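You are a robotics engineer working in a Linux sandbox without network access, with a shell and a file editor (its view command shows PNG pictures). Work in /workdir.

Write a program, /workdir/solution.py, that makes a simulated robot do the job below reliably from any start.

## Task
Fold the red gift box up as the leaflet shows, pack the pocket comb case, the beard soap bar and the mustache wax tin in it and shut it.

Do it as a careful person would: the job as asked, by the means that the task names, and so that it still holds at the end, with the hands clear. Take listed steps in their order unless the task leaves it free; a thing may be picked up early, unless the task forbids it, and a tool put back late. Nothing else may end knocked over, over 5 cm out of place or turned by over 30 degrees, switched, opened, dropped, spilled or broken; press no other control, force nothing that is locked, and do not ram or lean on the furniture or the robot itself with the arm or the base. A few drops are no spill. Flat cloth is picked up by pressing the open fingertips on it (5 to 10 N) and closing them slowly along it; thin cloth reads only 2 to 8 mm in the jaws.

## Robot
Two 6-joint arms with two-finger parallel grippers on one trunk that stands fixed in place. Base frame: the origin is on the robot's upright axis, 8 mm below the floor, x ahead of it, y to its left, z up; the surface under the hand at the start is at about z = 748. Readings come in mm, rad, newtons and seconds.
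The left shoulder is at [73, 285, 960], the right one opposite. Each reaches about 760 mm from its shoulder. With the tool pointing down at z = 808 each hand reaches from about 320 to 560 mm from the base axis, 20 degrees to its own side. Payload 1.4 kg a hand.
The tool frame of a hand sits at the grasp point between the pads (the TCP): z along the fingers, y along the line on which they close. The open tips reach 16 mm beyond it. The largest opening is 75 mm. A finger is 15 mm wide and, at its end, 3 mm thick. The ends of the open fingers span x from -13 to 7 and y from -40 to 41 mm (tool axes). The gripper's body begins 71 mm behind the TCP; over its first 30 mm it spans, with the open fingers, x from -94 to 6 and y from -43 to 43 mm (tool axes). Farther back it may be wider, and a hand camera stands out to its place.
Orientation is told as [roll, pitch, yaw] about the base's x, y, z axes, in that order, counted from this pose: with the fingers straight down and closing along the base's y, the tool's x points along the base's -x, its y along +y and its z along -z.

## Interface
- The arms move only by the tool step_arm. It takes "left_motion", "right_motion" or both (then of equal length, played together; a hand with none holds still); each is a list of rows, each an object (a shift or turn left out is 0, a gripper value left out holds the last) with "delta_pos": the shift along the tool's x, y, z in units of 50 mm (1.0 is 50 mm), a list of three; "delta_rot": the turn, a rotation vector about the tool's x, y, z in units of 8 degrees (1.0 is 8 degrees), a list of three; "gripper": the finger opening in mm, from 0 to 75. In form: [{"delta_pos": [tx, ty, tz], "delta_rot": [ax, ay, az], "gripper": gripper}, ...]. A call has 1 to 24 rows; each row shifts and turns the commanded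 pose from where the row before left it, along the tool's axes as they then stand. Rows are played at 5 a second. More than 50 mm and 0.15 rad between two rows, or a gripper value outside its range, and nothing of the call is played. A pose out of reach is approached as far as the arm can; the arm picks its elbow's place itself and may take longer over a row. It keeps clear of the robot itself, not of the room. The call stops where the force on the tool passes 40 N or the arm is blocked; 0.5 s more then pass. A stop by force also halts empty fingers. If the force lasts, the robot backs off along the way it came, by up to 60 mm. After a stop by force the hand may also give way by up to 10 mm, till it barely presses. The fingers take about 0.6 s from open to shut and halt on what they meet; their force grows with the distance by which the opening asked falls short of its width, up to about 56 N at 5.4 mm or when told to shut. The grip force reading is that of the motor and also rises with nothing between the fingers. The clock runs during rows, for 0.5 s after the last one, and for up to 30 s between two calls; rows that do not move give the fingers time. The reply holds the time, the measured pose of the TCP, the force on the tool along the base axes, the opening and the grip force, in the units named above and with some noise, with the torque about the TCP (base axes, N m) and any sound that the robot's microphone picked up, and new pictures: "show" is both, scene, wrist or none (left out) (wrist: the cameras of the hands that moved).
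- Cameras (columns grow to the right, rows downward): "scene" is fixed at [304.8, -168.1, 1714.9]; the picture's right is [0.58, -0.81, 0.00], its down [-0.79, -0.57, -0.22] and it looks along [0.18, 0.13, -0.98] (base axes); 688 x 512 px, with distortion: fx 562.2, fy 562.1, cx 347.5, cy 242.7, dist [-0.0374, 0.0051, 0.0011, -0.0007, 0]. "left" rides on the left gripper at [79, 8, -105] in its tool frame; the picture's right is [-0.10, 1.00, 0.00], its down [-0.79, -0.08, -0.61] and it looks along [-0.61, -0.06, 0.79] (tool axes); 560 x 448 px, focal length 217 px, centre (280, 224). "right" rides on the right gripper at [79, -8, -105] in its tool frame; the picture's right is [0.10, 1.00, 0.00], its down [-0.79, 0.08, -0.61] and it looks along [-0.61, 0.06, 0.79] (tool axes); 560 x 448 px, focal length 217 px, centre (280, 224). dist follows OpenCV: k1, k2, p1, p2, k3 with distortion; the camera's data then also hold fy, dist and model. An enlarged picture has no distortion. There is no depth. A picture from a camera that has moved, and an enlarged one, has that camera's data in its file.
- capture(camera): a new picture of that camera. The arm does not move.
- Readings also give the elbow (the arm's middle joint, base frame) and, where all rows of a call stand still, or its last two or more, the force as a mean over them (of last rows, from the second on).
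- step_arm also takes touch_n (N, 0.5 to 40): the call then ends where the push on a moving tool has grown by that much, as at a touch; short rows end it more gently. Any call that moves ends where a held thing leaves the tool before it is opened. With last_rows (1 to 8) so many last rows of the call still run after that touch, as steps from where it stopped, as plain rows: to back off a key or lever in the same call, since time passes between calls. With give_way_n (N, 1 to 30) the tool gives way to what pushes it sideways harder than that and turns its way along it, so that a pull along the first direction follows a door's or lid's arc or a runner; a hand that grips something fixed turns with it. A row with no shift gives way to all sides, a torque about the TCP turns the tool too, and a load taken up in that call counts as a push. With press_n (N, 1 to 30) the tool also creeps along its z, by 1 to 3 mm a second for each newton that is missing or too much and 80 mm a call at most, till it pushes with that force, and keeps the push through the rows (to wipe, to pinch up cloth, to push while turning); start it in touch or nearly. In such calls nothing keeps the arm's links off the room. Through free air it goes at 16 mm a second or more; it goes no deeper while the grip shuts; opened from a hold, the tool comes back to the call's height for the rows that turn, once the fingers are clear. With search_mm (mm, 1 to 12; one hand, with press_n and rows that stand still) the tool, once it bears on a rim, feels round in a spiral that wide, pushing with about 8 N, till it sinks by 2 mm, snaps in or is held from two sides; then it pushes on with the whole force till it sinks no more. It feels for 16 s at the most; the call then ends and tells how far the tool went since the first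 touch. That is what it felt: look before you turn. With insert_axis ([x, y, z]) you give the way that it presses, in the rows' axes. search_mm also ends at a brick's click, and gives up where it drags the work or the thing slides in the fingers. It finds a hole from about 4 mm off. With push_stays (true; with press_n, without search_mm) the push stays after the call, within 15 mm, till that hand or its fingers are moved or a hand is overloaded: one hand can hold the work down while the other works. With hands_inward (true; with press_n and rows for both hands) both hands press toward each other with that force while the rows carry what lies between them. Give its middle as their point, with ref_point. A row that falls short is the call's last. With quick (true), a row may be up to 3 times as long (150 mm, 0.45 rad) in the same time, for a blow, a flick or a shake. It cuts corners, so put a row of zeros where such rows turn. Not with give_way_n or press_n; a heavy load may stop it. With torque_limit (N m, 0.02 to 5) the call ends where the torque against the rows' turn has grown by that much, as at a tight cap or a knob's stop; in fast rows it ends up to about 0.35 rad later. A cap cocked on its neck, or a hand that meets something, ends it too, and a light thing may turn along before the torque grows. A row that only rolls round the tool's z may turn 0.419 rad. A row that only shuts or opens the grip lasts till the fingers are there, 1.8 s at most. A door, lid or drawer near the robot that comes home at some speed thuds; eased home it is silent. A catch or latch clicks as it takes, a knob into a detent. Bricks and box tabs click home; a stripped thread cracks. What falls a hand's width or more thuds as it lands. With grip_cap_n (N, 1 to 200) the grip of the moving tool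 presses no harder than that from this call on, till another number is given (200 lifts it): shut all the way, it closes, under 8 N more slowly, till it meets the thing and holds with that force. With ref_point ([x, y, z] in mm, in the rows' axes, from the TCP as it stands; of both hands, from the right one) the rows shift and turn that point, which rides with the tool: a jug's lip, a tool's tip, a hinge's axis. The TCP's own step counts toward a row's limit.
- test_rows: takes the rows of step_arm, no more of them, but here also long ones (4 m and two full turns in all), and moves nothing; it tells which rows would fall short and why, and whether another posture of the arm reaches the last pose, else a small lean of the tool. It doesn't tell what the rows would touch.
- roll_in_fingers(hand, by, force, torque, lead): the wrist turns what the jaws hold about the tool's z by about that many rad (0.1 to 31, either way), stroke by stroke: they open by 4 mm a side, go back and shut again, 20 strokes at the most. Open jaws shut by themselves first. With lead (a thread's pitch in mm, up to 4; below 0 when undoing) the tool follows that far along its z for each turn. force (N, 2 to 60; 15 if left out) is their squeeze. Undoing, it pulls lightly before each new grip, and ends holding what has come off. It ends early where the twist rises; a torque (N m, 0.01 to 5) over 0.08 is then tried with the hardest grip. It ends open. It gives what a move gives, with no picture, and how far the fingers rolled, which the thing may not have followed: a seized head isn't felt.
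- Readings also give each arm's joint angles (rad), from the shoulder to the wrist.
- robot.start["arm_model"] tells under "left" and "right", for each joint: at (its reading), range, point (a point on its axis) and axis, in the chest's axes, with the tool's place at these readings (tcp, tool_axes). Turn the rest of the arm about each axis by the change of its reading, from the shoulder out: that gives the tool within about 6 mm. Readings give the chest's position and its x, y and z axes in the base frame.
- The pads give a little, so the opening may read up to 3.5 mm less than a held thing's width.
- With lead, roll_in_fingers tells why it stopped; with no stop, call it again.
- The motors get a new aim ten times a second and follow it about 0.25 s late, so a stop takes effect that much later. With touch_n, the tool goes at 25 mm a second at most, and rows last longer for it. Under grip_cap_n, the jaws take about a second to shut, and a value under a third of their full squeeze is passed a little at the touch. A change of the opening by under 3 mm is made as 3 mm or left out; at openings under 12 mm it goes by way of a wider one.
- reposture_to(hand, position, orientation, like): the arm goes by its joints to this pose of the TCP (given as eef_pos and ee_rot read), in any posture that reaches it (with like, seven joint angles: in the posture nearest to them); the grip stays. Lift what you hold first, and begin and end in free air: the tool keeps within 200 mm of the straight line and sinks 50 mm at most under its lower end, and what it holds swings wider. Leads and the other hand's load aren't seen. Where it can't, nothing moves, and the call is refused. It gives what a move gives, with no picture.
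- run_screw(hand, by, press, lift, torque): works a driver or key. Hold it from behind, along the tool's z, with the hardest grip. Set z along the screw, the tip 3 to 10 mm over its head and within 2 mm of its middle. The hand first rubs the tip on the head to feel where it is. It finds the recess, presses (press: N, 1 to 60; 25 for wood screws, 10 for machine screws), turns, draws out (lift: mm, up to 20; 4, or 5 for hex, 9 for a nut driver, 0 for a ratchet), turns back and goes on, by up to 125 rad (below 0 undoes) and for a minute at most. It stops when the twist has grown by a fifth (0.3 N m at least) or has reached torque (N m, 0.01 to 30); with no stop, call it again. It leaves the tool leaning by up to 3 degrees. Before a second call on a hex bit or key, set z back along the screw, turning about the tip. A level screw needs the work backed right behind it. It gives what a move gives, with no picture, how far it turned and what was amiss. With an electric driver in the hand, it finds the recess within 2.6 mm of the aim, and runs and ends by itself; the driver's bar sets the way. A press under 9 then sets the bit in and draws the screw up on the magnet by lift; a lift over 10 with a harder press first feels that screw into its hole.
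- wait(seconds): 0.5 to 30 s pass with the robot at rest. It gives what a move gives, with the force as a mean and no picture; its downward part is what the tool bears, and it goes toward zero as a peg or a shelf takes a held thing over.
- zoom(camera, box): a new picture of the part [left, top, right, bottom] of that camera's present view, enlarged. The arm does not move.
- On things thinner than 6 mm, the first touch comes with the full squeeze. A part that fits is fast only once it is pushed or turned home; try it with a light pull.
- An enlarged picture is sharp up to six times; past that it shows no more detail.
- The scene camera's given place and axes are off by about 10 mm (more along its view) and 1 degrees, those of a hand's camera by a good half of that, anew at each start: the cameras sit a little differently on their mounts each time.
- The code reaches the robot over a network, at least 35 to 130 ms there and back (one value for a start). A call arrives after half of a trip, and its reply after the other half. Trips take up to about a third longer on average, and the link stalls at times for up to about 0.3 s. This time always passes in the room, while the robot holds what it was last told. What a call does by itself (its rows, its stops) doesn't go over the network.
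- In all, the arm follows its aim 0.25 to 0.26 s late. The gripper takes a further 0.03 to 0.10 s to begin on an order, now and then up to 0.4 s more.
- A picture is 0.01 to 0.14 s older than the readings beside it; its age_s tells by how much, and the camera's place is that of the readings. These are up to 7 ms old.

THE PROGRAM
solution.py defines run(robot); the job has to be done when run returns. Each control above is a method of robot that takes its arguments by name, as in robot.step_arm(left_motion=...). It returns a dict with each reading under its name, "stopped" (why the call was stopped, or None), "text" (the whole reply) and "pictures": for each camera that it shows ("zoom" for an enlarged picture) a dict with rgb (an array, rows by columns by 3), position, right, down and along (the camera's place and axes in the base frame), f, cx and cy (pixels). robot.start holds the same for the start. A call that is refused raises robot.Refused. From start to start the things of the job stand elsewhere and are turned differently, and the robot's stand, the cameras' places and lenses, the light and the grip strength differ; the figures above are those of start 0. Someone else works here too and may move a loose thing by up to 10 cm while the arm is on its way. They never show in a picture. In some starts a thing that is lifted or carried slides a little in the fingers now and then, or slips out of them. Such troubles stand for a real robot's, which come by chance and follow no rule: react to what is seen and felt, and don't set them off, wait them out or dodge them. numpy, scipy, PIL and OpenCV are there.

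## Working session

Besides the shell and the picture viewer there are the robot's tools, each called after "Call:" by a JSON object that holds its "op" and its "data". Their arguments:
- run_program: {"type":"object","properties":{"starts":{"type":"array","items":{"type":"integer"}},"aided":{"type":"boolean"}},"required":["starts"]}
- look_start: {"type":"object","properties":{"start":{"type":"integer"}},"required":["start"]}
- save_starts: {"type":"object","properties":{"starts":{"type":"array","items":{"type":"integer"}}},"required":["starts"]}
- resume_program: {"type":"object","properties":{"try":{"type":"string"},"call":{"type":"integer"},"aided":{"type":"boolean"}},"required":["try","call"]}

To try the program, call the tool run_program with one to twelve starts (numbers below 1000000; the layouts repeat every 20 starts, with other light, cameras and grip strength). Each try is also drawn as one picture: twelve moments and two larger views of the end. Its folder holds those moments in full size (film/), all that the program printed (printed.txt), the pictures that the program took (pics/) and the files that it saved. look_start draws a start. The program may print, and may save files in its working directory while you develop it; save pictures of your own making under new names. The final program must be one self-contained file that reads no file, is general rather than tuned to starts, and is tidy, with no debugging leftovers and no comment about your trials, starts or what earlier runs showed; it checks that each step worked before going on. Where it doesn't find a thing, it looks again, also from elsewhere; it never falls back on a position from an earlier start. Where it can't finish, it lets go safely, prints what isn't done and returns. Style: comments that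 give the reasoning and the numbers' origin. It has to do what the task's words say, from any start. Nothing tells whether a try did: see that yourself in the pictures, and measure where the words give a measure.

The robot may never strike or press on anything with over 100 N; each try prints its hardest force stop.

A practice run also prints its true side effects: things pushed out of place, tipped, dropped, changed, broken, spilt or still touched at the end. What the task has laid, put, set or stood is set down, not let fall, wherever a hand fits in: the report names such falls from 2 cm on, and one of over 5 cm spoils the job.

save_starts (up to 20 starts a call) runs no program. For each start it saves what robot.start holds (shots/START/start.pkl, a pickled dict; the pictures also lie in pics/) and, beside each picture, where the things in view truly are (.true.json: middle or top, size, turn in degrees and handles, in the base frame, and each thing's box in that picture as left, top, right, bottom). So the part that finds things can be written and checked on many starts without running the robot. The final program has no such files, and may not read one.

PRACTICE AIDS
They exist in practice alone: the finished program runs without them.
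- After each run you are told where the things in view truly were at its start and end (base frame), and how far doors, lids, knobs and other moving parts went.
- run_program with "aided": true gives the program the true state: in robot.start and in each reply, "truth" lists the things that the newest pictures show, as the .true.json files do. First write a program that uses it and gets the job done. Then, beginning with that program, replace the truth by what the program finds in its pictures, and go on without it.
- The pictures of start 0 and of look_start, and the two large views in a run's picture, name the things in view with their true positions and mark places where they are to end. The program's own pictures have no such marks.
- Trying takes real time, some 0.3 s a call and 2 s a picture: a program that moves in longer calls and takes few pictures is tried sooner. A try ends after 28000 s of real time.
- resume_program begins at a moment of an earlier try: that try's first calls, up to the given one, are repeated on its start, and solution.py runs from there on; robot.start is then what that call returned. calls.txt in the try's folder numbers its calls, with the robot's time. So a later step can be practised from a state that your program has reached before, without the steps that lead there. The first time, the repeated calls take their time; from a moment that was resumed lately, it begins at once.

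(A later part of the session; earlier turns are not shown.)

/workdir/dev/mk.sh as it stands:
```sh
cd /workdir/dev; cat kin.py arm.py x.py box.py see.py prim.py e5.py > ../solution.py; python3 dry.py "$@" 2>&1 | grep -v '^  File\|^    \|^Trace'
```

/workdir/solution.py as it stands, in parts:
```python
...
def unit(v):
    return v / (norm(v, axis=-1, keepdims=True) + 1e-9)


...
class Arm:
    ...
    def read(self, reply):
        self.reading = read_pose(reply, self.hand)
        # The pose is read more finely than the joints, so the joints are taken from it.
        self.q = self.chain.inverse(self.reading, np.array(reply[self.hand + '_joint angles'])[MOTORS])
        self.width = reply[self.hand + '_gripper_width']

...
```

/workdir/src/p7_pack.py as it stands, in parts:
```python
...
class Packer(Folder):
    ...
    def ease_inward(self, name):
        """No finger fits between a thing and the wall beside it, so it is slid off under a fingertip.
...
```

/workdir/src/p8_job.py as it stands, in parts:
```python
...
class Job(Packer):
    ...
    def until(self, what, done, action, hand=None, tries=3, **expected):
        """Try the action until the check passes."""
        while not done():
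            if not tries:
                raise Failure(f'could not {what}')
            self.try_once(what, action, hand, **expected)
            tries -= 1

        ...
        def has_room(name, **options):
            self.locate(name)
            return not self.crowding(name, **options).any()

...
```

```bash
cd /workdir/src; cp ../bak9/solution_161.py ../solution.py; for s in 212 44 50; do echo == $s; sed -n '/-- lift_front/,$p' ../runs/164_start$s/o.txt | cut -c1-120; grep -E 'stand_back:(1[7-9]|2)' ../runs/164_start$s/trace.txt | cut -c1-130; done; for s in 216 56 177 154; do echo == $s; tail -3 ../runs/164_start$s/o.txt | cut -c1-150; grep TIN ../runs/164_start$s/trace.txt | tr -s ' '| cut -c1-110; done
```

```text
== 212
-- lift_front_wall 374
399 drag mv[1 3 0]
419 stand_back r b=91 Lbe=-13 Rbe=-3
444 stand_front r mv[0 4 1] f=89 Lfe=-13 Rfe=-4
-- stand_long_walls 444
real 730 s
412 stand_back:17 R[70.6 22.9 25.4] g0 F[2 4 8]  b=145 Lbe=-5.9 Lo=-0.0 Lt=-0.3 l=-0.2 Rbe=-5.7 Rt=1.3
413 stand_back:19  b=152 Lbe=-28 Rbe=-30
414 stand_back:21 R[226.9  45.  108. ] g0 F[ 1  1 -1]  b=91 Lbe=-13 Rbe=-3.7 Ri=1.2
== 44
-- lift_front_wall 407
429 drag mv[0 6 0]
445 stand_back r b=91 Lbe=-13 Rbe=-3
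466 stand_front r mv[0 4 1] f=89 Lfe=-12 Rfe=-4
-- stand_long_walls 466
real 748 s
438 stand_back:17 R[70.1 25.3 23.4] g0 F[1 6 8]  b=145 Lbe=-4.9 Lo=-0.0 l=0.5 Rbe=-4.6 Rt=1.2 Rw=0.6
439 stand_back:19  b=153 Lbe=-28 Rbe=-30
440 stand_back:21 R[227.2  44.7 109.8] g0 F[ 0  2 -1]  b=91 Lbe=-12 Rbe=-3.8 Ri=1.2
== 50
-- lift_front_wall 398
425 drag mv[0 5 0]
442 stand_back r b=92 Lbe=-13 Rbe=-4
465 stand_front r f=89 Lfe=-3(-13) Rfe=-4
-- stand_long_walls 465
real 749 s
435 stand_back:17 R[70.8 25.1 25.2] g0 F[1 4 8]  b=145 Lbe=-5.1 Lo=-0.0 l=-0.2 Rbe=-4.9 Rt=1.3
436 stand_back:19  b=153 Lbe=-28 Rbe=-31
437 stand_back:21 R[226.6  44.4 110.2] g0 F[ 2  1 -1]  b=91 Lbe=-13 Rbe=-3.8 Ri=1.2
== 216
-- exp 224
DONE
real 295 s
TIN 206 [-52.8 20.1] tip [48.9 -5. 90.8] stray [1. 2.9 0.1] F [ 2.1 -1. 0.5]
TIN 210 [-52.8 20.1] tip [48.8 20.7 26.5] stray [0.6 0.5 0.2] F [ 0.1 2. -1.1]
TIN 211 [-48.8 23.1] tip [38.7 19.7 19.3] stray [-0.5 -0.5 -2.3] F [ 1.8 -1.4 2.4]
TIN 212 [-48.8 23.1] tip [48.4 -3.6 91.4] stray [0.6 4.2 1. ] F [-1.7 1.5 -0.7]
TIN 213 [-48.7 23.1] tip [224.3 -6.4 107.1] stray [1. 2. 2.1] F [-1.2 0.9 -0.8]
== 56
-- exp 232
DONE
real 303 s
TIN 215 [-52.5 23.2] tip [45.5 -6.3 91.6] stray [-0.7 -0.9 1. ] F [ 2.6 -1.3 0. ]
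TIN 220 [-52.5 23.2] tip [45.4 20.9 26.2] stray [ 1.5 -0.1 -0.7] F [ 1.7 -0.6 0.8]
TIN 221 [-51.5 23.2] tip [44.4 18.7 18.9] stray [ 2.7 -5.5 -2. ] F [ 2.5 -1.4 3.7]
TIN 222 [-40.5 22.9] tip [34.3 18.9 19. ] stray [-5.4 -3.8 -1.9] F [ 1.9 -1.4 3.3]
TIN 223 [-41.5 22.9] tip [44. -5.2 92.4] stray [-2.1 0.2 2. ] F [-1.7 2.4 -0.9]
TIN 224 [-41.5 23. ] tip [221.6 -4.9 107.9] stray [-1.7 1.1 3. ] F [-1.6 1.1 1.3]
== 177
-- exp 212
DONE
real 285 s
TIN 178 [-53.8 25.6] tip [49.9 -2.5 91.1] stray [0.4 0.7 0.5] F [ 1.8 -1.5 -0.2]
TIN 183 [-53.8 25.6] tip [48.5 24.9 25.7] stray [-0.8 0.3 -0.6] F [-0.4 1.1 -0.1]
TIN 184 [-50.8 25.6] tip [41.3 21.8 18.9] stray [ 1.6 -3.4 -2.6] F [ 1.8 -0.9 2.5]
TIN 185 [-50.8 25.6] tip [48.8 -0.3 90.3] stray [-0.7 2.9 -0.1] F [-1.5 1. 0.4]
TIN 186 [-50.8 25.5] tip [220.8 -2.4 105. ] stray [-2.3 1.3 0. ] F [-1.5 0.7 0.3]
TIN 202 [-50.8 25.6] tip [45.9 -2.3 91.1] stray [-0.2 0.7 0.5] F [ 2.2 -0.6 -0.7]
TIN 204 [-50.8 25.6] tip [43.8 24.8 27.4] stray [0.2 0.9 0. ] F [-1.6 -0.5 0.7]
TIN 205 [-49.8 26.6] tip [43.6 21.2 18.9] stray [ 1.6 -5.1 -1.6] F [ 2.4 -0.5 4.5]
TIN 206 [-48.8 26.6] tip [43.3 -1.1 90.6] stray [-2.7 1.9 0.2] F [-1.4 2.6 0. ]
TIN 207 [-48.8 26.5] tip [221.6 -2.2 104.4] stray [-1.6 1.3 -0.6] F [-0.6 1.4 -0.4]
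== 154
-- exp 223
DONE
real 297 s
TIN 210 [-57.5 17.9] tip [53.6 -8. 93.3] stray [1.1 1.2 2. ] F [0.6 0. 0.4]
TIN 212 [-57.5 17.9] tip [51.2 18.1 27.7] stray [0.3 0.7 0.4] F [0.5 0.1 0.5]
TIN 213 [-46.5 21. ] tip [43. 16.5 19.4] stray [ 1.6 -3.6 -1.2] F [ 2.2 -0.7 3.6]
TIN 214 [-46.5 21. ] tip [53.3 -9.3 90.5] stray [ 0.8 0.1 -0.1] F [-1.8 1.4 0.3]
TIN 215 [-46.4 21.1] tip [222.5 -8.7 104.9] stray [-1.1 0.9 -0.2] F [-1.1 1.6 -0.3]
```

```bash
cd /workdir/src; ls; cat mk.sh; grep -n "def ease_inward" -A110 p7_pack.py
```

```text
dev.py
dry.py
e.py
e2.py
e3.py
ed.py
env.py
ev.py
lf.py
lf2.py
lv.py
mc.py
mg.py
mk.sh
p1_base.py
p2_arm.py
p3_box.py
p4a_see.py
p4b_measure.py
p4c_things.py
p5_bench.py
p6_fold.py
p7_pack.py
p8_job.py
pics.py
res.sh
sheet.py
sim.py
st.py
t.py
t2.py
t3.py
t4.py
th.py
tk.sh
tm.py
tt.py
x.py
x100.py
x164.py
xp.py
xr.py
# sh mk.sh [python lines appended]  -> dev build;  FINAL=1 sh mk.sh -> final build
cd /workdir/src; cat p[0-9]*.py > ../solution.py
[ -n "$FINAL" ] || { cat dev.py >> ../solution.py; echo "$*" >> ../solution.py; }
python3 -m py_compile ../solution.py
243:    def ease_inward(self, name):
244-        """No finger fits between a thing and the wall beside it, so it is slid off under a fingertip.
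245-        That bears toward the end that stands out, so that a thing which lies askew can turn."""
246-        hand, moves = THINGS[name].hand, self.crowding(name)
247-        worst = norm(moves, axis=1).argmax()
248-        spots = [(part * thing_outline(name)[worst, 0], 0, THINGS[name].size[2] + 3) for part in (0, .4)]
249-        top = max(apply(self.in_box(name), spots), key=lambda spot: spot[0])        # but not toward the other hand
250-        way, length = unit(moves[worst]), norm(moves[worst]) + 4
251-        track = [self.dipped(*(top + distance * way)) for distance in np.linspace(5, 5 + length, 3)]
252-        self.hold_corner(OTHER[hand])
253-        over, (*stroke, eased, lifted) = beside(track[0], 0, -8, 70), self.rubbing(track, 4, .4)
254-        self.enter(hand, beside(over, v=-20))
255-        self.go(hand, over, beside(track[0], z=6), step=12, exact=True)
256-        self.go(hand, *stroke)
257-        for more in np.arange(1, 7) * .7:       # the soft joints may take up all of so short a stroke
258-            if self.stray(hand) @ way > -2:
259-                break
260-            self.go(hand, *[stroke[-1]._replace(force=stroke[-1].force + more * way)] * 2)
261-        self.go(hand, eased, lifted, over, beside(over, v=-20))
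262-
263-
```

```bash
cd /workdir/src; cat p7_pack.py
```

```text
# ---------------------------------------------------------------------------- carrying

def hand_corners(jaws):
    """The corners of a hand, from its fingertips: fingers, body, camera and wrist."""
    return np.array([(x, side * y, z) for side in (-1, 1) for x, y, z in (
        (7, jaws / 2 + 3, 0), (-90, jaws / 2 + 29, -73), (7, jaws / 2 + 29, -73), (-93, 43, -108),
        (102, 21, -115), (102, 21, -143), (-84, 40, -200))])


class Packer(Folder):
    """Sliding the blank about, and picking up and setting down the three things."""

    def edges(self):
        """Points along the edges of all panels as they are folded now, in the box frame."""
        return Measurement.place(sheet_poses(self.folds), EDGE_SHEET, EDGE)

    def course(self, goal, most_travel=np.inf, most_turn=180):
        """Poses of the box on its way toward the goal; it gives way to the leaflet."""
        pivot = np.array([0, 49., 0])       # the middle of the smallest circle round the blank
        turn = np.clip(yaw_of(inv(self.box) @ goal), -most_turn, most_turn)
        start = apply(self.box, pivot)
        travel = apply(goal, pivot) - start
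        travel = unit(travel) * min(norm(travel), most_travel)
        course, edges = [self.box], self.edges()
        for part in np.linspace(0, 1, 7)[1:]:
            T = level(*(start + part * travel), yaw_of(self.box) + part * turn) @ shift(*-pivot)
            while leaflet_room(self.leaflet, apply(T, edges)) < 6:
                T = shift(-2, 0, 0) @ T
            course.append(T)
        return course

    def drag(self, goal):
        """One stroke of sliding and turning the box toward the goal, with both hands pressing on it."""
        course, plans = self.course(goal, 140, 40), {}
        if self.folding:
            for hand in HANDS:
                self.hold_any_side(hand)
                plans[hand] = [self.own(hand, self.world(hand, self.here(hand), T).pose) for T in course]
        else:
            spots = np.array([(u, v, 4) for u in range(-190, 191, 10) for v in range(-100, 270, 10)
                              if within(OUTLINE, (u, v)) > 16 and (v < 110 or abs(u) < 50)])
            tracks = np.stack([apply(T, spots) for T in course], 1)
            overhang = [min(within(self.table, point) for point in track[::3]) < 12 for track in tracks]
            middle = apply(course[3], (0, 49, 0))
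            for hand, side in zip(HANDS, (1, -1)):
                handy = (np.clip(middle[0], 340, 400), middle[1] + 160 * side, middle[2])
                track = tracks[np.where(overhang, np.inf, (norm(tracks - handy, axis=2) ** 2).sum(1)).argmin()]
                R = self.world(hand, aim((0, 0, 0), facing(340, 20, 350)), level(0, 0, 0, -90)).pose[:3, :3]
                plans[hand] = [self.own(hand, pose(R, point), 0) for point in track]
            self.swing({hand: beside(plans[hand][0], z=45) for hand in HANDS})
            self.go('left', beside(plans['left'][0], z=6), other=[beside(plans['right'][0], z=6)], step=12, exact=True)
        self.go('left', *self.rubbing(plans['left'], 8, .5), other=self.rubbing(plans['right'], 8, .5), step=40)
        self.box = course[-1]
        self.go('left', beside(self.here('left'), z=25), other=[beside(self.here('right'), z=25)], step=10)

    @staticmethod
    def rubbing(track, force, friction):
        """Press down, follow the track in short rows while leaning against the table's friction, and let up."""
        down = np.array([0., 0, -force])
        aims = [track[0]._replace(force=down)] * 2
        for a, b in zip(track, track[1:]):
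            pull = friction * force * unit((b.pose - a.pose)[:3, 3])
            aims += [Aim(between(a.pose, b.pose, part), down + pull, None) for part in (1 / 3, 2 / 3, 1)]
        return aims + [aims[-1]] * 2 + [track[-1]._replace(force=down), track[-1]]

    def comfort(self, hand, T, jaws=70):
        """Degrees left to the nearest joint limit at T and above it; below 0 where the hand cannot go."""
        arm, joints, edges = self.arms[hand], [], self.edges()
        card, faces = apply(self.box, edges[edges[:, 2] > 12]), ConvexHull(hand_corners(jaws)).equations
        for place in T, shift(0, 0, 70) @ T:
            corners = apply(place, hand_corners(jaws))
            x, y, z = corners[hand_corners(jaws)[:, 2] < 0].T       # all but the fingertips
            near_trunk, too_low = (x < 182) & (z < 885), z < T[2, 3] + 5
            in_card = (apply(inv(place), card) @ faces[:, :3].T + faces[:, 3] < 3).all(1)
            beyond_table = np.abs(y) > 590      # there may be a wall
            if (near_trunk | too_low | beyond_table).any() or in_card.any() or leaflet_room(self.leaflet, corners) < 15:
                return -1
            try:
                joints.append(arm.solve(place))
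                arm.solve(shift(15, 0, 0) @ place, joints[-1])      # a stretched arm could not turn the hand
            except Trouble:
                return -1
        if np.abs(joints[0] - joints[1]).max() > .6:        # the wrist would have to flip over on the way
            return -1
        return np.degrees(np.abs(np.array(joints)[..., None] - arm.chain.limits).min())

    def plan_grip(self, name, place):
        """The fingertips' pose in the thing's frame, or None.  The jaws close across its width, and the
        hand leans toward its camera by an angle that will also suit inside the box."""
        thing, options = THINGS[name], []
        for turn in range(0, 360, 30 if thing.round else 180):
            for rank, lean in enumerate(thing.leans):
                grip = pose(facing(turn, lean), (0, 0, 4 + 6 * cos_sin(lean)[1]))
                margin = self.comfort(thing.hand, place @ grip)
                if margin > 5:
                    options.append((min(margin, 20) - 4 * rank, grip))
        return max(options, key=lambda option: option[0])[1] if options else None

    def shut(self, hand, force):
        """Close the jaws gently, for as long as they still move."""
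        arm = self.arms[hand]
        for _ in range(6):
            width = arm.width
            self.play({hand: [arm.goal._replace(jaws=0)] * 4}, grip_cap_n=force)
            if width - arm.width < 1:
                return

    def pick(self, name):
        """Grip a thing.  Gives its pose and the pose of the fingertips in its frame."""
        thing = THINGS[name]
        hand, place = thing.hand, self.places[name]
        for _ in range(4):
            grip = self.plan_grip(name, place)
            if grip is None:
                self.fetch(name, place)
                raise Trouble(f'the {name} had to be drawn within reach')
            over = self.own(hand, place @ grip, min(75, thing.size[1] + 26))
            self.swing({hand: beside(over, z=70)}, grip_cap_n=200)
            self.go(hand, beside(over, z=32), exact=True)
            before, place = place, fit_thing(self.hand_view(hand, place[:3, 3], 130), name, place)
            if place is None:
                raise Trouble(f'the {name} is no longer where it was')
            if alike(before, place, 12, .2):
                break
            self.go(hand, beside(over, z=70))       # it has been moved meanwhile
        else:
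            raise Trouble(f'the {name} does not stay put')
        at = self.own(hand, place @ grip)
        self.go(hand, beside(at, z=22), beside(at, z=8), step=8, exact=True)
        self.go(hand, at, step=2)
        self.shut(hand, 12)
        self.check_grip(name)
        self.carrying = name, at
        return place, grip

    def check_grip(self, name):
        if abs(self.arms[THINGS[name].hand].width - THINGS[name].size[1]) > 5:
            raise Trouble(f'the {name} is not in the jaws')

    def let_go(self, name, target, spare):
        """Lower the held thing the last bit, and open the jaws once it rests."""
        hand = THINGS[name].hand
        self.check_grip(name)
        self.go(hand, *[pressing(target, 2)] * 2, step=2)
        self.carrying = None
        self.go(hand, *[target._replace(jaws=self.arms[hand].width + spare)] * 4, grip_cap_n=200)
        self.go(hand, beside(target, z=28), step=10)

    def put_back(self):
        """Return the thing that is still held to where it was picked up."""
        (name, at), self.carrying = self.carrying, None
        hand = THINGS[name].hand
        self.check_grip(name)
        here = self.here(hand)
        if apart(here.pose, at.pose)[0] > 10:
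            self.go(hand, beside(here, z=max(0, 85 - here.pose[2, 3])), step=10)
            self.swing({hand: beside(at, z=78)})
            self.go(hand, beside(at, z=10), step=10, exact=True)
        self.let_go(name, at, 15)

    def fetch(self, name, place):
        """Slide a thing that cannot be gripped where it lies toward an easier place, under a fingertip."""
        hand, top = THINGS[name].hand, apply(place, (0, 0, THINGS[name].size[2] + 1))
        side = 1 if hand == 'left' else -1
        end = top + 90 * unit((400, side * 380, top[2]) - top)
        leans = [(0, 0)] + [(lean, toward) for lean in (20, 35, 50) for toward in range(0, 360, 45)]
        postures = [facing(camera, *lean) for lean in leans for camera in range(0, 360, 30)]
        R = max(postures, key=lambda R: min(20, *(self.comfort(hand, pose(R, point), 0) for point in (top, end))))
        track = [self.own(hand, pose(R, point), 0) for point in np.linspace(top, end, 5)]
        self.swing({hand: beside(track[0], z=60)})
        self.go(hand, beside(track[0], z=6), step=12, exact=True)
        self.go(hand, *self.rubbing(track, 4, .4), beside(track[-1], z=50))

    def in_the_way(self, name, place):
        """Whether a thing lies on the blank, or where the blank and the hands will sweep the table."""
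        outline = apply(place, thing_outline(name))
        return np.abs(outline[:, 1]).min() < 305 or any(
            within(OUTLINE, point) > -25 for T in self.course(level(335, 0, self.box[2, 3], -90))
            for point in apply(inv(T), outline))

    def put_aside(self, name):
        """Set a thing down on bare table at its hand's side, carrying it no higher than it must go."""
        hand, side = THINGS[name].hand, 1 if THINGS[name].hand == 'left' else -1
        others = np.vstack([apply(self.places[n], thing_outline(n)) for n in THINGS if n != name])
        place, grip = self.pick(name)
        options = [level(x, side * y, self.box[2, 3], yaw_of(place) + turn) for x in range(260, 570, 20)
                   for y in range(340, 530, 20) for turn in range(-90, 91, 30)]
        options.sort(key=lambda T: norm(T[:2, 3] - (420, side * 340)) + np.dot(apart(T, place), (.5, 10)))
        for goal in options:
            outline = apply(goal, thing_outline(name))
            if (norm(outline[:, None] - others, axis=2).min() > 40
                    and side * goal[1, 3] > min(side * place[1, 3] + 8, 390)
                    and not self.in_the_way(name, shift(0, -12 * side, 0) @ goal)
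                    and min(within(self.table, point) for point in outline) > 10
                    and self.comfort(hand, goal @ grip) > 8):
                break
        else:
            raise Trouble(f'there is no room for the {name}')
        target = self.own(hand, goal @ grip)
        self.go(hand, beside(self.here(hand), z=36), beside(target, z=36), step=15)
        self.go(hand, beside(target, z=10), step=10, exact=True)
        self.let_go(name, target, 15)
        self.go(hand, beside(target, z=70))

    def pack(self, name):
        """Set a thing down in the box, tilted toward the robot so that the hand clears the open lid."""
        thing = THINGS[name]
        self.hold_corner(OTHER[thing.hand])     # the box slides more easily than the things in it
        hand, (_, grip) = thing.hand, self.pick(name)
        grip = pose(rz(-yaw_of(grip))) @ grip       # the thing is the same either way round
        target = Aim(thing.berth @ grip, np.zeros(3), None)
        self.go(hand, beside(self.here(hand), z=60), step=15)
        self.swing({hand: beside(target, 190, -40, 78)})
        # The way in slants, so that the wrist cannot come down on the lid's edge.
        way_in = [beside(target, 0, -30, 78), beside(target, 0, -8, 70), beside(target, z=45)]
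        self.go(hand, *way_in[:2], exact=True)
        self.go(hand, way_in[2], beside(target, z=24), step=10, exact=True)
        self.go(hand, beside(target, z=10), step=5)
        self.let_go(name, target, 8)
        if name == 'comb case':
            # The open hand does not fit beside the front wall, so the comb is shoved there from the middle.
            self.go(hand, *[self.dipped(14, 15, 32)] * 4, self.dipped(14, 28, 30), self.dipped(14, 28, 10),
                    step=8, exact=True)
            self.go(hand, self.dipped(14, -7, 10), step=4, exact=True)
            self.go(hand, self.dipped(14, 2, 10), self.dipped(14, 4, 40), step=5)
        self.go(hand, self.here(hand)._replace(jaws=0), *way_in[::-1])

    @staticmethod
    def dipped(u, v, z):
        """Shut fingers inside the box, leaning away from the lid."""
        return aim((u, v, z), rx(np.interp(v, (-28, 0, 28), (4, 12, 21))) @ facing(0, 4), jaws=0)

    def in_box(self, name):
        """A thing's pose in its hand's half of the box frame."""
        return inv(self.box @ MIRROR[THINGS[name].hand]) @ self.places[name]

    def crowding(self, name, margin=(4, 7)):
        """How far each point round a packed thing has to move to let the lid's flaps down along the sides and
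        the front.  They need |u| < 78 and v > -50; a margin helps, for the things shift while the flaps are folded."""
        outline, (side, front) = apply(self.in_box(name), thing_outline(name)), np.subtract((78, 50), margin)
        return np.clip(outline, (-side, -front, -np.inf), (side, np.inf, np.inf)) - outline

    def ease_inward(self, name):
        """No finger fits between a thing and the wall beside it, so it is slid off under a fingertip.
        That bears toward the end that stands out, so that a thing which lies askew can turn."""
        hand, moves = THINGS[name].hand, self.crowding(name)
        worst = norm(moves, axis=1).argmax()
        spots = [(part * thing_outline(name)[worst, 0], 0, THINGS[name].size[2] + 3) for part in (0, .4)]
        top = max(apply(self.in_box(name), spots), key=lambda spot: spot[0])        # but not toward the other hand
        way, length = unit(moves[worst]), norm(moves[worst]) + 4
        track = [self.dipped(*(top + distance * way)) for distance in np.linspace(5, 5 + length, 3)]
        self.hold_corner(OTHER[hand])
        over, (*stroke, eased, lifted) = beside(track[0], 0, -8, 70), self.rubbing(track, 4, .4)
        self.enter(hand, beside(over, v=-20))
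        self.go(hand, over, beside(track[0], z=6), step=12, exact=True)
        self.go(hand, *stroke)
        for more in np.arange(1, 7) * .7:       # the soft joints may take up all of so short a stroke
            if self.stray(hand) @ way > -2:
                break
            self.go(hand, *[stroke[-1]._replace(force=stroke[-1].force + more * way)] * 2)
        self.go(hand, eased, lifted, over, beside(over, v=-20))
```

```bash
cd /workdir/src; cat p8_job.py
```

```text
# ---------------------------------------------------------------------------- the job

class Job(Packer):
    """The order of the steps, each with its check.  A finished fold has to be within 5 degrees of square;
    a flap that is only lifted has to stand high enough for the next step's finger to get at it."""

    STATION = 391       # x of the box: nearer, the hand cameras meet the trunk; farther, the wrists meet their limits
    # The farthest that hands and wrists get behind the box in the folds above; the leading hand's side has u > 0.
    # The points lie close together along three lines, so that the leaflet's edge cannot come between them.
    BEHIND = np.linspace([(146, 200, 25), (225, 231, 54), (-200, 158, 36)],
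                         [(225, 231, 54), (353, 233, 50), (-325, 158, 48)], 9).reshape(-1, 3)

    def __init__(self, robot):
        super().__init__(robot)
        self.places = {}            # where each thing was last seen
        self.lead = 'right'         # the hand that works behind the box

    def back_off(self):
        """After a stop: set down what is held, loosen the jaws and draw the hands back along their fingers."""
        if self.carrying:
            with suppress(Trouble):
                self.put_back()
        for hand in HANDS:
            here = self.here(hand)
            u, _, z = here.pose[:3, 3]
            if hand in self.way_out or z > 215 or (u > 220 and z > 100):
                continue
            loose = here._replace(jaws=min(75, self.arms[hand].width + 10))
            for way in -50 * here.pose[:3, 2] + (0, 0, 15), (10, 0, 40), (40, 0, 10):
                with suppress(Trouble):
                    self.go(hand, *[loose] * 3, beside(loose, *way), step=10, grip_cap_n=200)
                    break

    def get_clear(self):
        for _ in range(3):
            with suppress(Trouble):
                return self.withdraw()
            self.back_off()
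        raise Failure('the hands cannot get clear of the box')

    def try_once(self, what, action, hand=None, **expected):
        """Do the action, draw back and look.  expected: the folds that it should leave."""
        try:
            action()
        except Trouble as trouble:
            print(f'{what}: {trouble}')
            self.back_off()
        self.get_clear()
        self.inspect({crease(hand, name): angle for name, angle in expected.items()})

    def until(self, what, done, action, hand=None, tries=3, **expected):
        """Try the action until the check passes."""
        while not done():
            if not tries:
                raise Failure(f'could not {what}')
            self.try_once(what, action, hand, **expected)
            tries -= 1

    def bend(self, hand, action, least, tries=3, settle=False, **expected):
        """Repeat a fold until the first of the named panels keeps at least that angle."""
        def attempt():
            if settle:
                self.settle_box()
            action(hand)

        name = next(iter(expected))
        self.until(f'fold the {crease(hand, name)}', lambda: self.angle(hand, name) >= least, attempt,
                   hand, tries, **expected)

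    def lock(self, hand, *names):
        """These creases stay square from now on, and are no longer measured."""
        self.locked |= {crease(hand, name) for name in names}
        self.folds.update(dict.fromkeys(self.locked, 90.))

    def slide(self, x=STATION, slack=8):
        """Bring the box square before the robot, its middle at that x."""
        goal = level(x, 0, self.box[2, 3], -90)
        self.until('slide the box into place',
                   lambda: alike(self.box, goal, 15, .06) and abs(self.box[0, 3] - x) < slack,
                   lambda: self.drag(goal), tries=14)

    def farthest(self, wanted, points, hand='right'):
        """The x for the box, up to the wanted one, at which those points on that hand's side clear the leaflet."""
        while leaflet_room(self.leaflet, apply(level(wanted, 0, self.box[2, 3], -90) @ MIRROR[hand], points)) < 12:
            wanted -= 2
        return wanted

    def settle_box(self):
        """Put the box where the hands can work behind it, if the folding has shoved it away."""
        self.slide(self.farthest(385, np.vstack([self.edges(), self.BEHIND]), self.lead), slack=13)

    def clear_table(self):
        self.places = {name: self.find(name) for name in THINGS}
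        for name in sorted(THINGS, key=lambda n: -abs(self.places[n][1, 3])):
            if self.in_the_way(name, self.places[name]):
                self.until(f'move the {name} aside', lambda: not self.in_the_way(name, self.locate(name)),
                           lambda: self.put_aside(name), tries=6)
        self.withdraw()

    def locate(self, name):
        self.places[name] = self.find(name)
        return self.places[name]

    def lift_back_wall(self):
        self.lead = max('right', 'left', key=lambda hand: self.farthest(385, self.BEHIND, hand))
        self.slide(self.farthest(335, RIM))
        self.folding = True
        self.lift_wall('back')

    def lift_wall(self, wall):
        def attempt(hand):
            self.bend(hand, lambda h: self.pop_ear(h, wall), 22, tries=10, **{wall + '_ear': 33})
            self.raise_wall(hand, wall)

        self.bend(self.lead, attempt, 28, **{wall: 40, wall + '_ear': 36})
        self.undo_handle(wall)

    def undo_handle(self, wall):
        self.until(f'flatten the {wall} ear', lambda: self.angle(self.lead, wall + '_ear') < 19,
                   lambda: self.flatten_ear(self.lead, wall), self.lead, **{wall + '_ear': 12})

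    def lift_front_wall(self):
        # The front ear lies nearest to the trunk, so the box goes a little farther out for it.
        self.slide(self.farthest(self.STATION + 12, self.edges()), slack=7)
        self.lift_wall('front')

    def stand_long_walls(self):
        def stand_back(hand):
            self.undo_handle('back')        # a push that has only shoved the box leaves the ear bent in again
            self.stand_back(hand)

        self.bend(self.lead, stand_back, 85, tries=5, settle=True, back=92, back_ear=-4)
        self.bend(self.lead, self.stand_front, 85, settle=True, front=91, front_ear=-5)

    def fold_ears(self):
        for hand in self.lead, OTHER[self.lead]:
            self.bend(hand, self.fold_back_ear, 85, settle=True, back_ear=93)
            self.bend(hand, self.fold_front_ear, 85, settle=True, front_ear=93)
        # Folding its ears may leave a wall leaning out.  They would then stand too high for the sides to close over.
        self.bend(self.lead, lambda hand: self.stand_back(hand, 94, 3), 85, settle=True, back=89)
        self.bend(self.lead, lambda hand: self.stand_front(hand, 94, 3), 85, settle=True, front=89)

    def fold_side(self, hand):
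        clicks = self.clicks        # each side has two tabs
        self.slide()
        self.until(f'lift the {hand} side', lambda: self.side_lift(hand) > 22, lambda: self.pop_side(hand),
                   hand, 8, top=8, inner=24)
        self.bend(hand, self.raise_side, 35, tries=5, outer=46, top=8, inner=33)
        self.until(f'latch the {hand} side', lambda: self.clicks >= clicks + 2, lambda: self.latch_side(hand),
                   hand, 4, outer=90, top=90, inner=90)
        self.lock(hand, 'outer', 'top', 'inner', 'front_ear', 'back_ear')

    def fold_left_side(self):
        self.fold_side('left')

    def fold_right_side(self):
        self.fold_side('right')
        self.lock(None, 'front', 'back')

    def is_packed(self, name):
        self.locate(name)
        u, v, _ = np.abs(apply(self.in_box(name), thing_outline(name))).max(0)
        return u < 88 and v < 60

    def pack_things(self):
        self.slide()
        for name in THINGS:
            self.until(f'pack the {name}', lambda: self.is_packed(name), lambda: self.pack(name), tries=6)

    def make_room_for_flaps(self):
        """Setting one thing down may have shoved another.  The margin is tried for; the room itself is a must."""
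        def has_room(name, **options):
            self.locate(name)
            return not self.crowding(name, **options).any()

        for name in 2 * list(reversed(THINGS)):     # the comb case last, for it may wedge the other two
            if not has_room(name):
                self.try_once(f'ease the {name} inward', lambda: self.ease_inward(name))
        for name in THINGS:
            self.until(f'ease the {name} inward', lambda: has_room(name, margin=0), lambda: self.ease_inward(name))

    def fold_flaps(self):
        self.slide()
        for hand in HANDS:
            self.bend(hand, self.fold_wing, 85, wing=92)
        self.bend('right', self.fold_tuck, 60, tuck=73)
        if self.folds['tuck'] < 71:     # a full press leaves 75 degrees; a flatter flap is harder to lead in
            self.try_once('press the tuck flap on', lambda: self.fold_tuck('right'), tuck=75)

    def shut_lid(self):
        def lower():
            self.bend('right', self.lower_lid, 45, lid=50, tuck=73)

        def lead_in(hand):
            lower()         # a miss may have drawn the lid up again
            self.tuck_in(hand)

        def attempt():      # with its flap outside the box, the lid springs back to about 55 degrees
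            self.bend('right', lead_in, 64, tries=5, lid=78, tuck=95)
            self.press_lid('right')

        self.slide()
        lower()
        for hand in HANDS:
            self.lock(hand, 'wing')
        self.until('press the lid home', lambda: self.lid_home and self.folds['lid'] > 85, attempt, lid=90)

    STEPS = ('calibrate', 'clear_table', 'lift_back_wall', 'lift_front_wall', 'stand_long_walls', 'fold_ears',
             'fold_left_side', 'fold_right_side', 'pack_things', 'make_room_for_flaps', 'fold_flaps', 'shut_lid')


def run(robot):
    job = Job(robot)
    for number, step in enumerate(job.STEPS):
        try:
            getattr(job, step)()
        except (Trouble, Failure, ValueError, cv2.error) as reason:     # the last two: a picture too poor to fit
            print(f'Stopped: {reason}.  Not done:', ', '.join(job.STEPS[number:]).replace('_', ' '))
            with suppress(Failure):
                job.back_off()
                job.get_clear()
            return
    print('The box is folded, packed and shut.')
```

```bash
cd /workdir/src; python3 - <<'E'
import re
s=open('p7_pack.py').read()
old="""        way, length = unit(moves[worst]), norm(moves[worst]) + 4
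"""
new="""        way = unit(moves[worst])
        length = norm(moves[worst]) + 4 + 3 * abs(way[0])       # the arm gives before the thing does, most sideways
"""
assert old in s
open('p7_pack.py','w').write(s.replace(old,new))
s=open('p8_job.py').read()
old="""            self.until(f'ease the {name} inward', lambda: has_room(name, margin=0), lambda: self.ease_inward(name))
"""
new="""            self.until(f'ease the {name} inward', lambda: has_room(name, margin=0), lambda: self.ease_inward(name),
                       tries=5)
"""
assert old in s
open('p8_job.py','w').write(s.replace(old,new))
E
awk 'length>120' p[0-9]*.py; FINAL=1 sh mk.sh; grep -nE 'pickle|open\(|truth' ../solution.py; mkdir -p ../bak10; cp p[0-9]*.py ../bak10/; cp ../solution.py ../bak10/solution_165.py; diff ../bak9/solution_161.py ../solution.py; wc ../solution.py
```

```text
1398c1398
<         def finger(angle, push=0, rock=0):
---
>         def finger(angle, push=0):
1401c1401
<             # does the pushing, and it has to pass under the wing, so the tip stays lower still.
---
>             # has to pass under the wing, so the tip stays lower still.
1402a1403,1404
>             # That thick part bends the ear in, where it would prop the wall; so the hand rocks back once it has room.
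>             rock = np.interp(angle, (55, 85, 110, 145), (0, -14, -14, 0))
1411c1413
<         back = [finger(a, rock=np.interp(a, (80, 130), (-14, 0))) for a in np.linspace(top - 11, 83, 5)]
---
>         back = [finger(a) for a in np.linspace(top - 11, 83, 5)]
1971c1973,1974
<         way, length = unit(moves[worst]), norm(moves[worst]) + 4
---
>         way = unit(moves[worst])
>         length = norm(moves[worst]) + 4 + 3 * abs(way[0])       # the arm gives before the thing does, most sideways
1974c1977
<         over = beside(track[0], 0, -8, 70)
---
>         over, (*stroke, eased, lifted) = beside(track[0], 0, -8, 70), self.rubbing(track, 4, .4)
1977c1980,1985
<         self.go(hand, *self.rubbing(track, 4, .4), over, beside(over, v=-20))
---
>         self.go(hand, *stroke)
>         for more in np.arange(1, 7) * .7:       # the soft joints may take up all of so short a stroke
>             if self.stray(hand) @ way > -2:
>                 break
>             self.go(hand, *[stroke[-1]._replace(force=stroke[-1].force + more * way)] * 2)
>         self.go(hand, eased, lifted, over, beside(over, v=-20))
2094a2103,2105
>         self.undo_handle(wall)
> 
>     def undo_handle(self, wall):
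2104c2115,2119
<         self.bend(self.lead, self.stand_back, 85, settle=True, back=92, back_ear=-4)
---
>         def stand_back(hand):
>             self.undo_handle('back')        # a push that has only shoved the box leaves the ear bent in again
>             self.stand_back(hand)
> 
>         self.bend(self.lead, stand_back, 85, tries=5, settle=True, back=92, back_ear=-4)
2152c2167,2168
<             self.until(f'ease the {name} inward', lambda: has_room(name, margin=0), lambda: self.ease_inward(name))
---
>             self.until(f'ease the {name} inward', lambda: has_room(name, margin=0), lambda: self.ease_inward(name),
>                        tries=5)
  2211  14539 115742 ../solution.py
```

Call:
{"op": "run_program", "data": {"starts": [220,221,222,223,224,225,230,232,236,237,238,239]}}

```text
start 220: the program ran to its end; ended at 1921 s after 1101 calls; force stops 0; side effects: none; picture: runs/165_start220/film.png
truly, at the start (base frame, mm): red gift box middle [396.0, -114.0, 734.0], turned -63.0 degrees; pocket comb case middle [626.0, -272.0, 741.0], turned -112.0 degrees; red gift box inside top [400.0, -112.0, 735.0], turned -63.0 degrees; beard soap bar middle [349.0, -385.0, 742.0], turned 56.0 degrees; mustache wax tin middle [573.0, 156.0, 742.0], turned 122.0 degrees; red gift box left inner wall middle [316.0, 47.0, 734.0], turned to 0.0 degrees (shut 90.0, open 0.0); red gift box right front ear middle [371.0, -250.0, 734.0], turned to -0.0 degrees (shut 90.0, open 0.0); red gift box left wall top middle [330.0, 19.0, 734.0], turned to 0.0 degrees (shut 90.0, open 0.0); red gift box front wall middle [320.0, -152.0, 734.0], turned to 0.0 degrees (shut 90.0, open 0.0); red gift box left outer wall middle [344.0, -9.0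, 734.0], turned to -0.0 degrees (shut 90.0, open 0.0); red gift box left front ear middle [272.0, -52.0, 734.0], turned to -0.0 degrees (shut 90.0, open 0.0); red gift box right outer wall middle [448.0, -219.0, 734.0], turned to -0.0 degrees (shut 90.0, open 0.0); red gift box right wall top middle [462.0, -247.0, 734.0], turned to 0.0 degrees (shut 90.0, open 0.0); red gift box left back ear middle [421.0, 22.0, 734.0], turned to 0.0 degrees (shut 90.0, open 0.0); red gift box right inner wall middle [476.0, -275.0, 734.0], turned to 0.0 degrees (shut 90.0, open 0.0); red gift box right back ear middle [520.0, -176.0, 734.0], turned to 0.0 degrees (shut 90.0, open 0.0)
truly, at the end (base frame, mm): red gift box middle [396.0, 1.0, 734.0], turned -90.0 degrees; pocket comb case middle [379.0, -10.0, 743.0], turned -91.0 degrees; red gift box inside top [400.0, 1.0, 735.0], turned -90.0 degrees; mustache wax tin middle [424.0, 43.0, 744.0], turned -153.0 degrees; red gift box left wall top middle [396.0, 87.0, 791.0], turned to 96.3 degrees (shut 90.0, open 0.0); red gift box right wall top middle [395.0, -85.0, 791.0], turned to 96.3 degrees (shut 90.0, open 0.0); red gift box left front ear middle [365.0, 87.0, 761.0], turned to 89.6 degrees (shut 90.0, open 0.0); red gift box left outer wall middle [396.0, 89.0, 763.0], turned to 89.6 degrees (shut 90.0, open 0.0); red gift box left inner wall middle [396.0, 85.0, 763.0], turned to 83.9 degrees (shut 90.0, open 0.0); red gift box left lid wing middle [395.0, 79.0, 768.0], turned to 94.1 degrees (shut 90.0, open 0.0); red gift box right outer wall middle [395.0, -88.0, 763.0], turned to 89.6 degrees (shut 90.0, open 0.0); red gift box right inner wall middle [395.0, -83.0, 763.0], turned to 83.6 degrees (shut 90.0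, open 0.0); red gift box right lid wing middle [394.0, -78.0, 768.0], turned to 92.7 degrees (shut 90.0, open 0.0); red gift box left back ear middle [427.0, 87.0, 761.0], turned to 89.9 degrees (shut 90.0, open 0.0); red gift box right back ear middle [426.0, -86.0, 761.0], turned to 89.5 degrees (shut 90.0, open 0.0); red gift box lid middle [396.0, 1.0, 790.0], turned to 91.0 degrees (shut 90.0, open 0.0)
truly, parts that move: red gift box left inner wall turns from 90 (shut) to 0 (open) degrees: 0 at the start, 0 to 96.8 on the way, 83.9 at the end; red gift box right front ear turns from 90 (shut) to 0 (open) degrees: -0 at the start, -28 to 157.3 on the way, 89.5 at the end; red gift box left wall top turns from 90 (shut) to 0 (open) degrees: 0 at the start, -0.9 to 103.3 on the way, 96.3 at the end; red gift box front wall turns from 90 (shut) to 0 (open) degrees: 0 at the start, 0 to 152.5 on the way, 89.3 at the end; red gift box left outer wall turns from 90 (shut) to 0 (open) degrees: -0 at the start, -0 to 90.5 on the way, 89.6 at the end; red gift box left front ear turns from 90 (shut) to 0 (open) degrees: -0 at the start, -27.5 to 156.2 on the way, 89.6 at the end; red gift box right outer wall turns from 90 (shut) to 0 (open) degrees: -0 at the start, -0.4 to 90.5 on the way, 89.6 at the end; red gift box right wall top turns from 90 (shut) to 0 (open) degrees: 0 at the start, -0.2 to 103.2 on the way, 96.3 at the end
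The box is folded, packed and shut.

start 221: the program ran to its end; ended at 1887 s after 1143 calls; force stops 0; side effects: none; picture: runs/165_start221/film.png
truly, at the start (base frame, mm): red gift box middle [290.0, -95.0, 747.0], turned -98.0 degrees; pocket comb case middle [489.0, -337.0, 754.0], turned -169.0 degrees; red gift box inside top [294.0, -96.0, 748.0], turned -98.0 degrees; beard soap bar middle [489.0, -419.0, 755.0], turned 154.0 degrees; mustache wax tin middle [392.0, 210.0, 755.0], turned 49.0 degrees; red gift box left outer wall middle [307.0, 21.0, 747.0], turned to -0.0 degrees (shut 90.0, open 0.0); red gift box left wall top middle [311.0, 52.0, 747.0], turned to 0.0 degrees (shut 90.0, open 0.0); red gift box left front ear middle [223.0, 26.0, 747.0], turned to -0.0 degrees (shut 90.0, open 0.0); red gift box left inner wall middle [315.0, 83.0, 747.0], turned to 0.0 degrees (shut 90.0, open 0.0); red gift box left back ear middle [388.0, 3.0, 747.0], turned to 0.0 degrees (shut 90.0, open 0.0); red gift box front wall middle [206.0, -83.0, 747.0], turned to 0.0 degrees (shut 90.0, open 0.0); red gift box right inner wall middle [265.0, -273.0, 747.0], turned to 0.0 degrees (shut 90.0, open 0.0); red gift box right wall top middle [270.0, -243.0, 747.0], turned to 0.0 degrees (shut 90.0, open 0.0); red gift box back wall middle [375.0, -107.0, 747.0], turned to -0.0 degrees (shut 90.0, open 0.0); red gift box right outer wall middle [274.0, -212.0, 747.0], turned to -0.0 degrees (shut 90.0, open 0.0); red gift box right back ear middle [357.0, -216.0, 747.0], turned to 0.0 degrees (shut 90.0, open 0.0)
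truly, at the end (base frame, mm): red gift box middle [400.0, 6.0, 747.0], turned -91.0 degrees; pocket comb case middle [383.0, -9.0, 756.0], turned -86.0 degrees; red gift box inside top [404.0, 6.0, 748.0], turned -91.0 degrees; mustache wax tin middle [422.0, 49.0, 757.0], turned 136.0 degrees; red gift box left wall top middle [401.0, 92.0, 805.0], turned to 96.0 degrees (shut 90.0, open 0.0); red gift box right wall top middle [399.0, -80.0, 805.0], turned to 95.6 degrees (shut 90.0, open 0.0); red gift box left outer wall middle [401.0, 95.0, 776.0], turned to 89.6 degrees (shut 90.0, open 0.0); red gift box left inner wall middle [401.0, 90.0, 776.0], turned to 84.0 degrees (shut 90.0, open 0.0); red gift box left lid wing middle [400.0, 85.0, 781.0], turned to 93.4 degrees (shut 90.0, open 0.0); red gift box right outer wall middle [399.0, -82.0, 776.0], turned to 89.6 degrees (shut 90.0, open 0.0); red gift box right lid wing middle [399.0, -74.0, 781.0], turned to 88.4 degrees (shut 90.0, open 0.0); red gift box left back ear middle [432.0, 92.0, 774.0], turned to 89.5 degrees (shut 90.0, open 0.0); red gift box lid middle [400.0, 6.0, 803.0], turned to 91.0 degrees (shut 90.0, open 0.0); red gift box front wall middle [344.0, 7.0, 775.0], turned to 89.3 degrees (shut 90.0, open 0.0); red gift box tuck flap middle [346.0, 7.0, 775.0], turned to 88.5 degrees (shut 90.0, open 0.0); red gift box back wall middle [456.0, 6.0, 776.0], turned to 91.1 degrees (shut 90.0, open 0.0)
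truly, parts that move: red gift box left outer wall turns from 90 (shut) to 0 (open) degrees: -0 at the start, -0.1 to 90.5 on the way, 89.6 at the end; red gift box left wall top turns from 90 (shut) to 0 (open) degrees: 0 at the start, -1 to 102.9 on the way, 96 at the end; red gift box left front ear turns from 90 (shut) to 0 (open) degrees: -0 at the start, -27.5 to 155.4 on the way, 89.5 at the end; red gift box left inner wall turns from 90 (shut) to 0 (open) degrees: 0 at the start, 0 to 105.3 on the way, 84 at the end; red gift box left back ear turns from 90 (shut) to 0 (open) degrees: 0 at the start, -24.2 to 159.6 on the way, 89.5 at the end; red gift box front wall turns from 90 (shut) to 0 (open) degrees: 0 at the start, 0 to 152.5 on the way, 89.3 at the end; red gift box right inner wall turns from 90 (shut) to 0 (open) degrees: 0 at the start, -0.4 to 106.9 on the way, 84.2 at the end; red gift box right wall top turns from 90 (shut) to 0 (open) degrees: 0 at the start, -0.5 to 103.2 on the way, 95.6 at the end
The box is folded, packed and shut.

start 222: the program ran to its end; ended at 1902 s after 1085 calls; force stops 0; side effects: none; picture: runs/165_start222/film.png
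truly, at the start (base frame, mm): red gift box middle [294.0, -11.0, 745.0], turned -96.0 degrees; pocket comb case middle [451.0, -274.0, 752.0], turned 103.0 degrees; red gift box inside top [298.0, -12.0, 746.0], turned -96.0 degrees; beard soap bar middle [376.0, -442.0, 753.0], turned -41.0 degrees; mustache wax tin middle [416.0, 338.0, 753.0], turned 178.0 degrees; red gift box front wall middle [210.0, -2.0, 745.0], turned to 0.0 degrees (shut 90.0, open 0.0); red gift box left outer wall middle [306.0, 106.0, 745.0], turned to -0.0 degrees (shut 90.0, open 0.0); red gift box left front ear middle [223.0, 107.0, 745.0], turned to -0.0 degrees (shut 90.0, open 0.0); red gift box left wall top middle [310.0, 137.0, 745.0], turned to 0.0 degrees (shut 90.0, open 0.0); red gift box back wall middle [379.0, -20.0, 745.0], turned to -0.0 degrees (shut 90.0, open 0.0); red gift box left back ear middle [389.0, 90.0, 745.0], turned to 0.0 degrees (shut 90.0, open 0.0); red gift box right inner wall middle [276.0, -190.0, 745.0], turned to 0.0 degrees (shut 90.0, open 0.0); red gift box left inner wall middle [313.0, 167.0, 745.0], turned to 0.0 degrees (shut 90.0, open 0.0); red gift box right wall top middle [279.0, -159.0, 745.0], turned to 0.0 degrees (shut 90.0, open 0.0); red gift box right back ear middle [366.0, -130.0, 745.0], turned to 0.0 degrees (shut 90.0, open 0.0); red gift box right outer wall middle [282.0, -128.0, 745.0], turned to -0.0 degrees (shut 90.0, open 0.0)
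truly, at the end (base frame, mm): red gift box middle [397.0, 4.0, 745.0], turned -93.0 degrees; pocket comb case middle [377.0, -11.0, 754.0], turned -92.0 degrees; red gift box inside top [401.0, 4.0, 746.0], turned -93.0 degrees; mustache wax tin middle [421.0, 47.0, 755.0], turned -125.0 degrees; red gift box right wall top middle [392.0, -82.0, 803.0], turned to 95.7 degrees (shut 90.0, open 0.0); red gift box left wall top middle [402.0, 90.0, 803.0], turned to 96.3 degrees (shut 90.0, open 0.0); red gift box left front ear middle [370.0, 92.0, 773.0], turned to 89.6 degrees (shut 90.0, open 0.0); red gift box left outer wall middle [402.0, 93.0, 774.0], turned to 89.6 degrees (shut 90.0, open 0.0); red gift box right outer wall middle [392.0, -84.0, 774.0], turned to 89.6 degrees (shut 90.0, open 0.0); red gift box left inner wall middle [402.0, 88.0, 774.0], turned to 83.8 degrees (shut 90.0, open 0.0); red gift box left lid wing middle [401.0, 83.0, 779.0], turned to 93.1 degrees (shut 90.0, open 0.0); red gift box right inner wall middle [392.0, -79.0, 774.0], turned to 84.1 degrees (shut 90.0, open 0.0); red gift box right lid wing middle [392.0, -75.0, 779.0], turned to 92.0 degrees (shut 90.0, open 0.0); red gift box right back ear middle [423.0, -83.0, 772.0], turned to 89.5 degrees (shut 90.0, open 0.0); red gift box left back ear middle [433.0, 88.0, 772.0], turned to 89.6 degrees (shut 90.0, open 0.0); red gift box front wall middle [341.0, 7.0, 774.0], turned to 89.3 degrees (shut 90.0, open 0.0)
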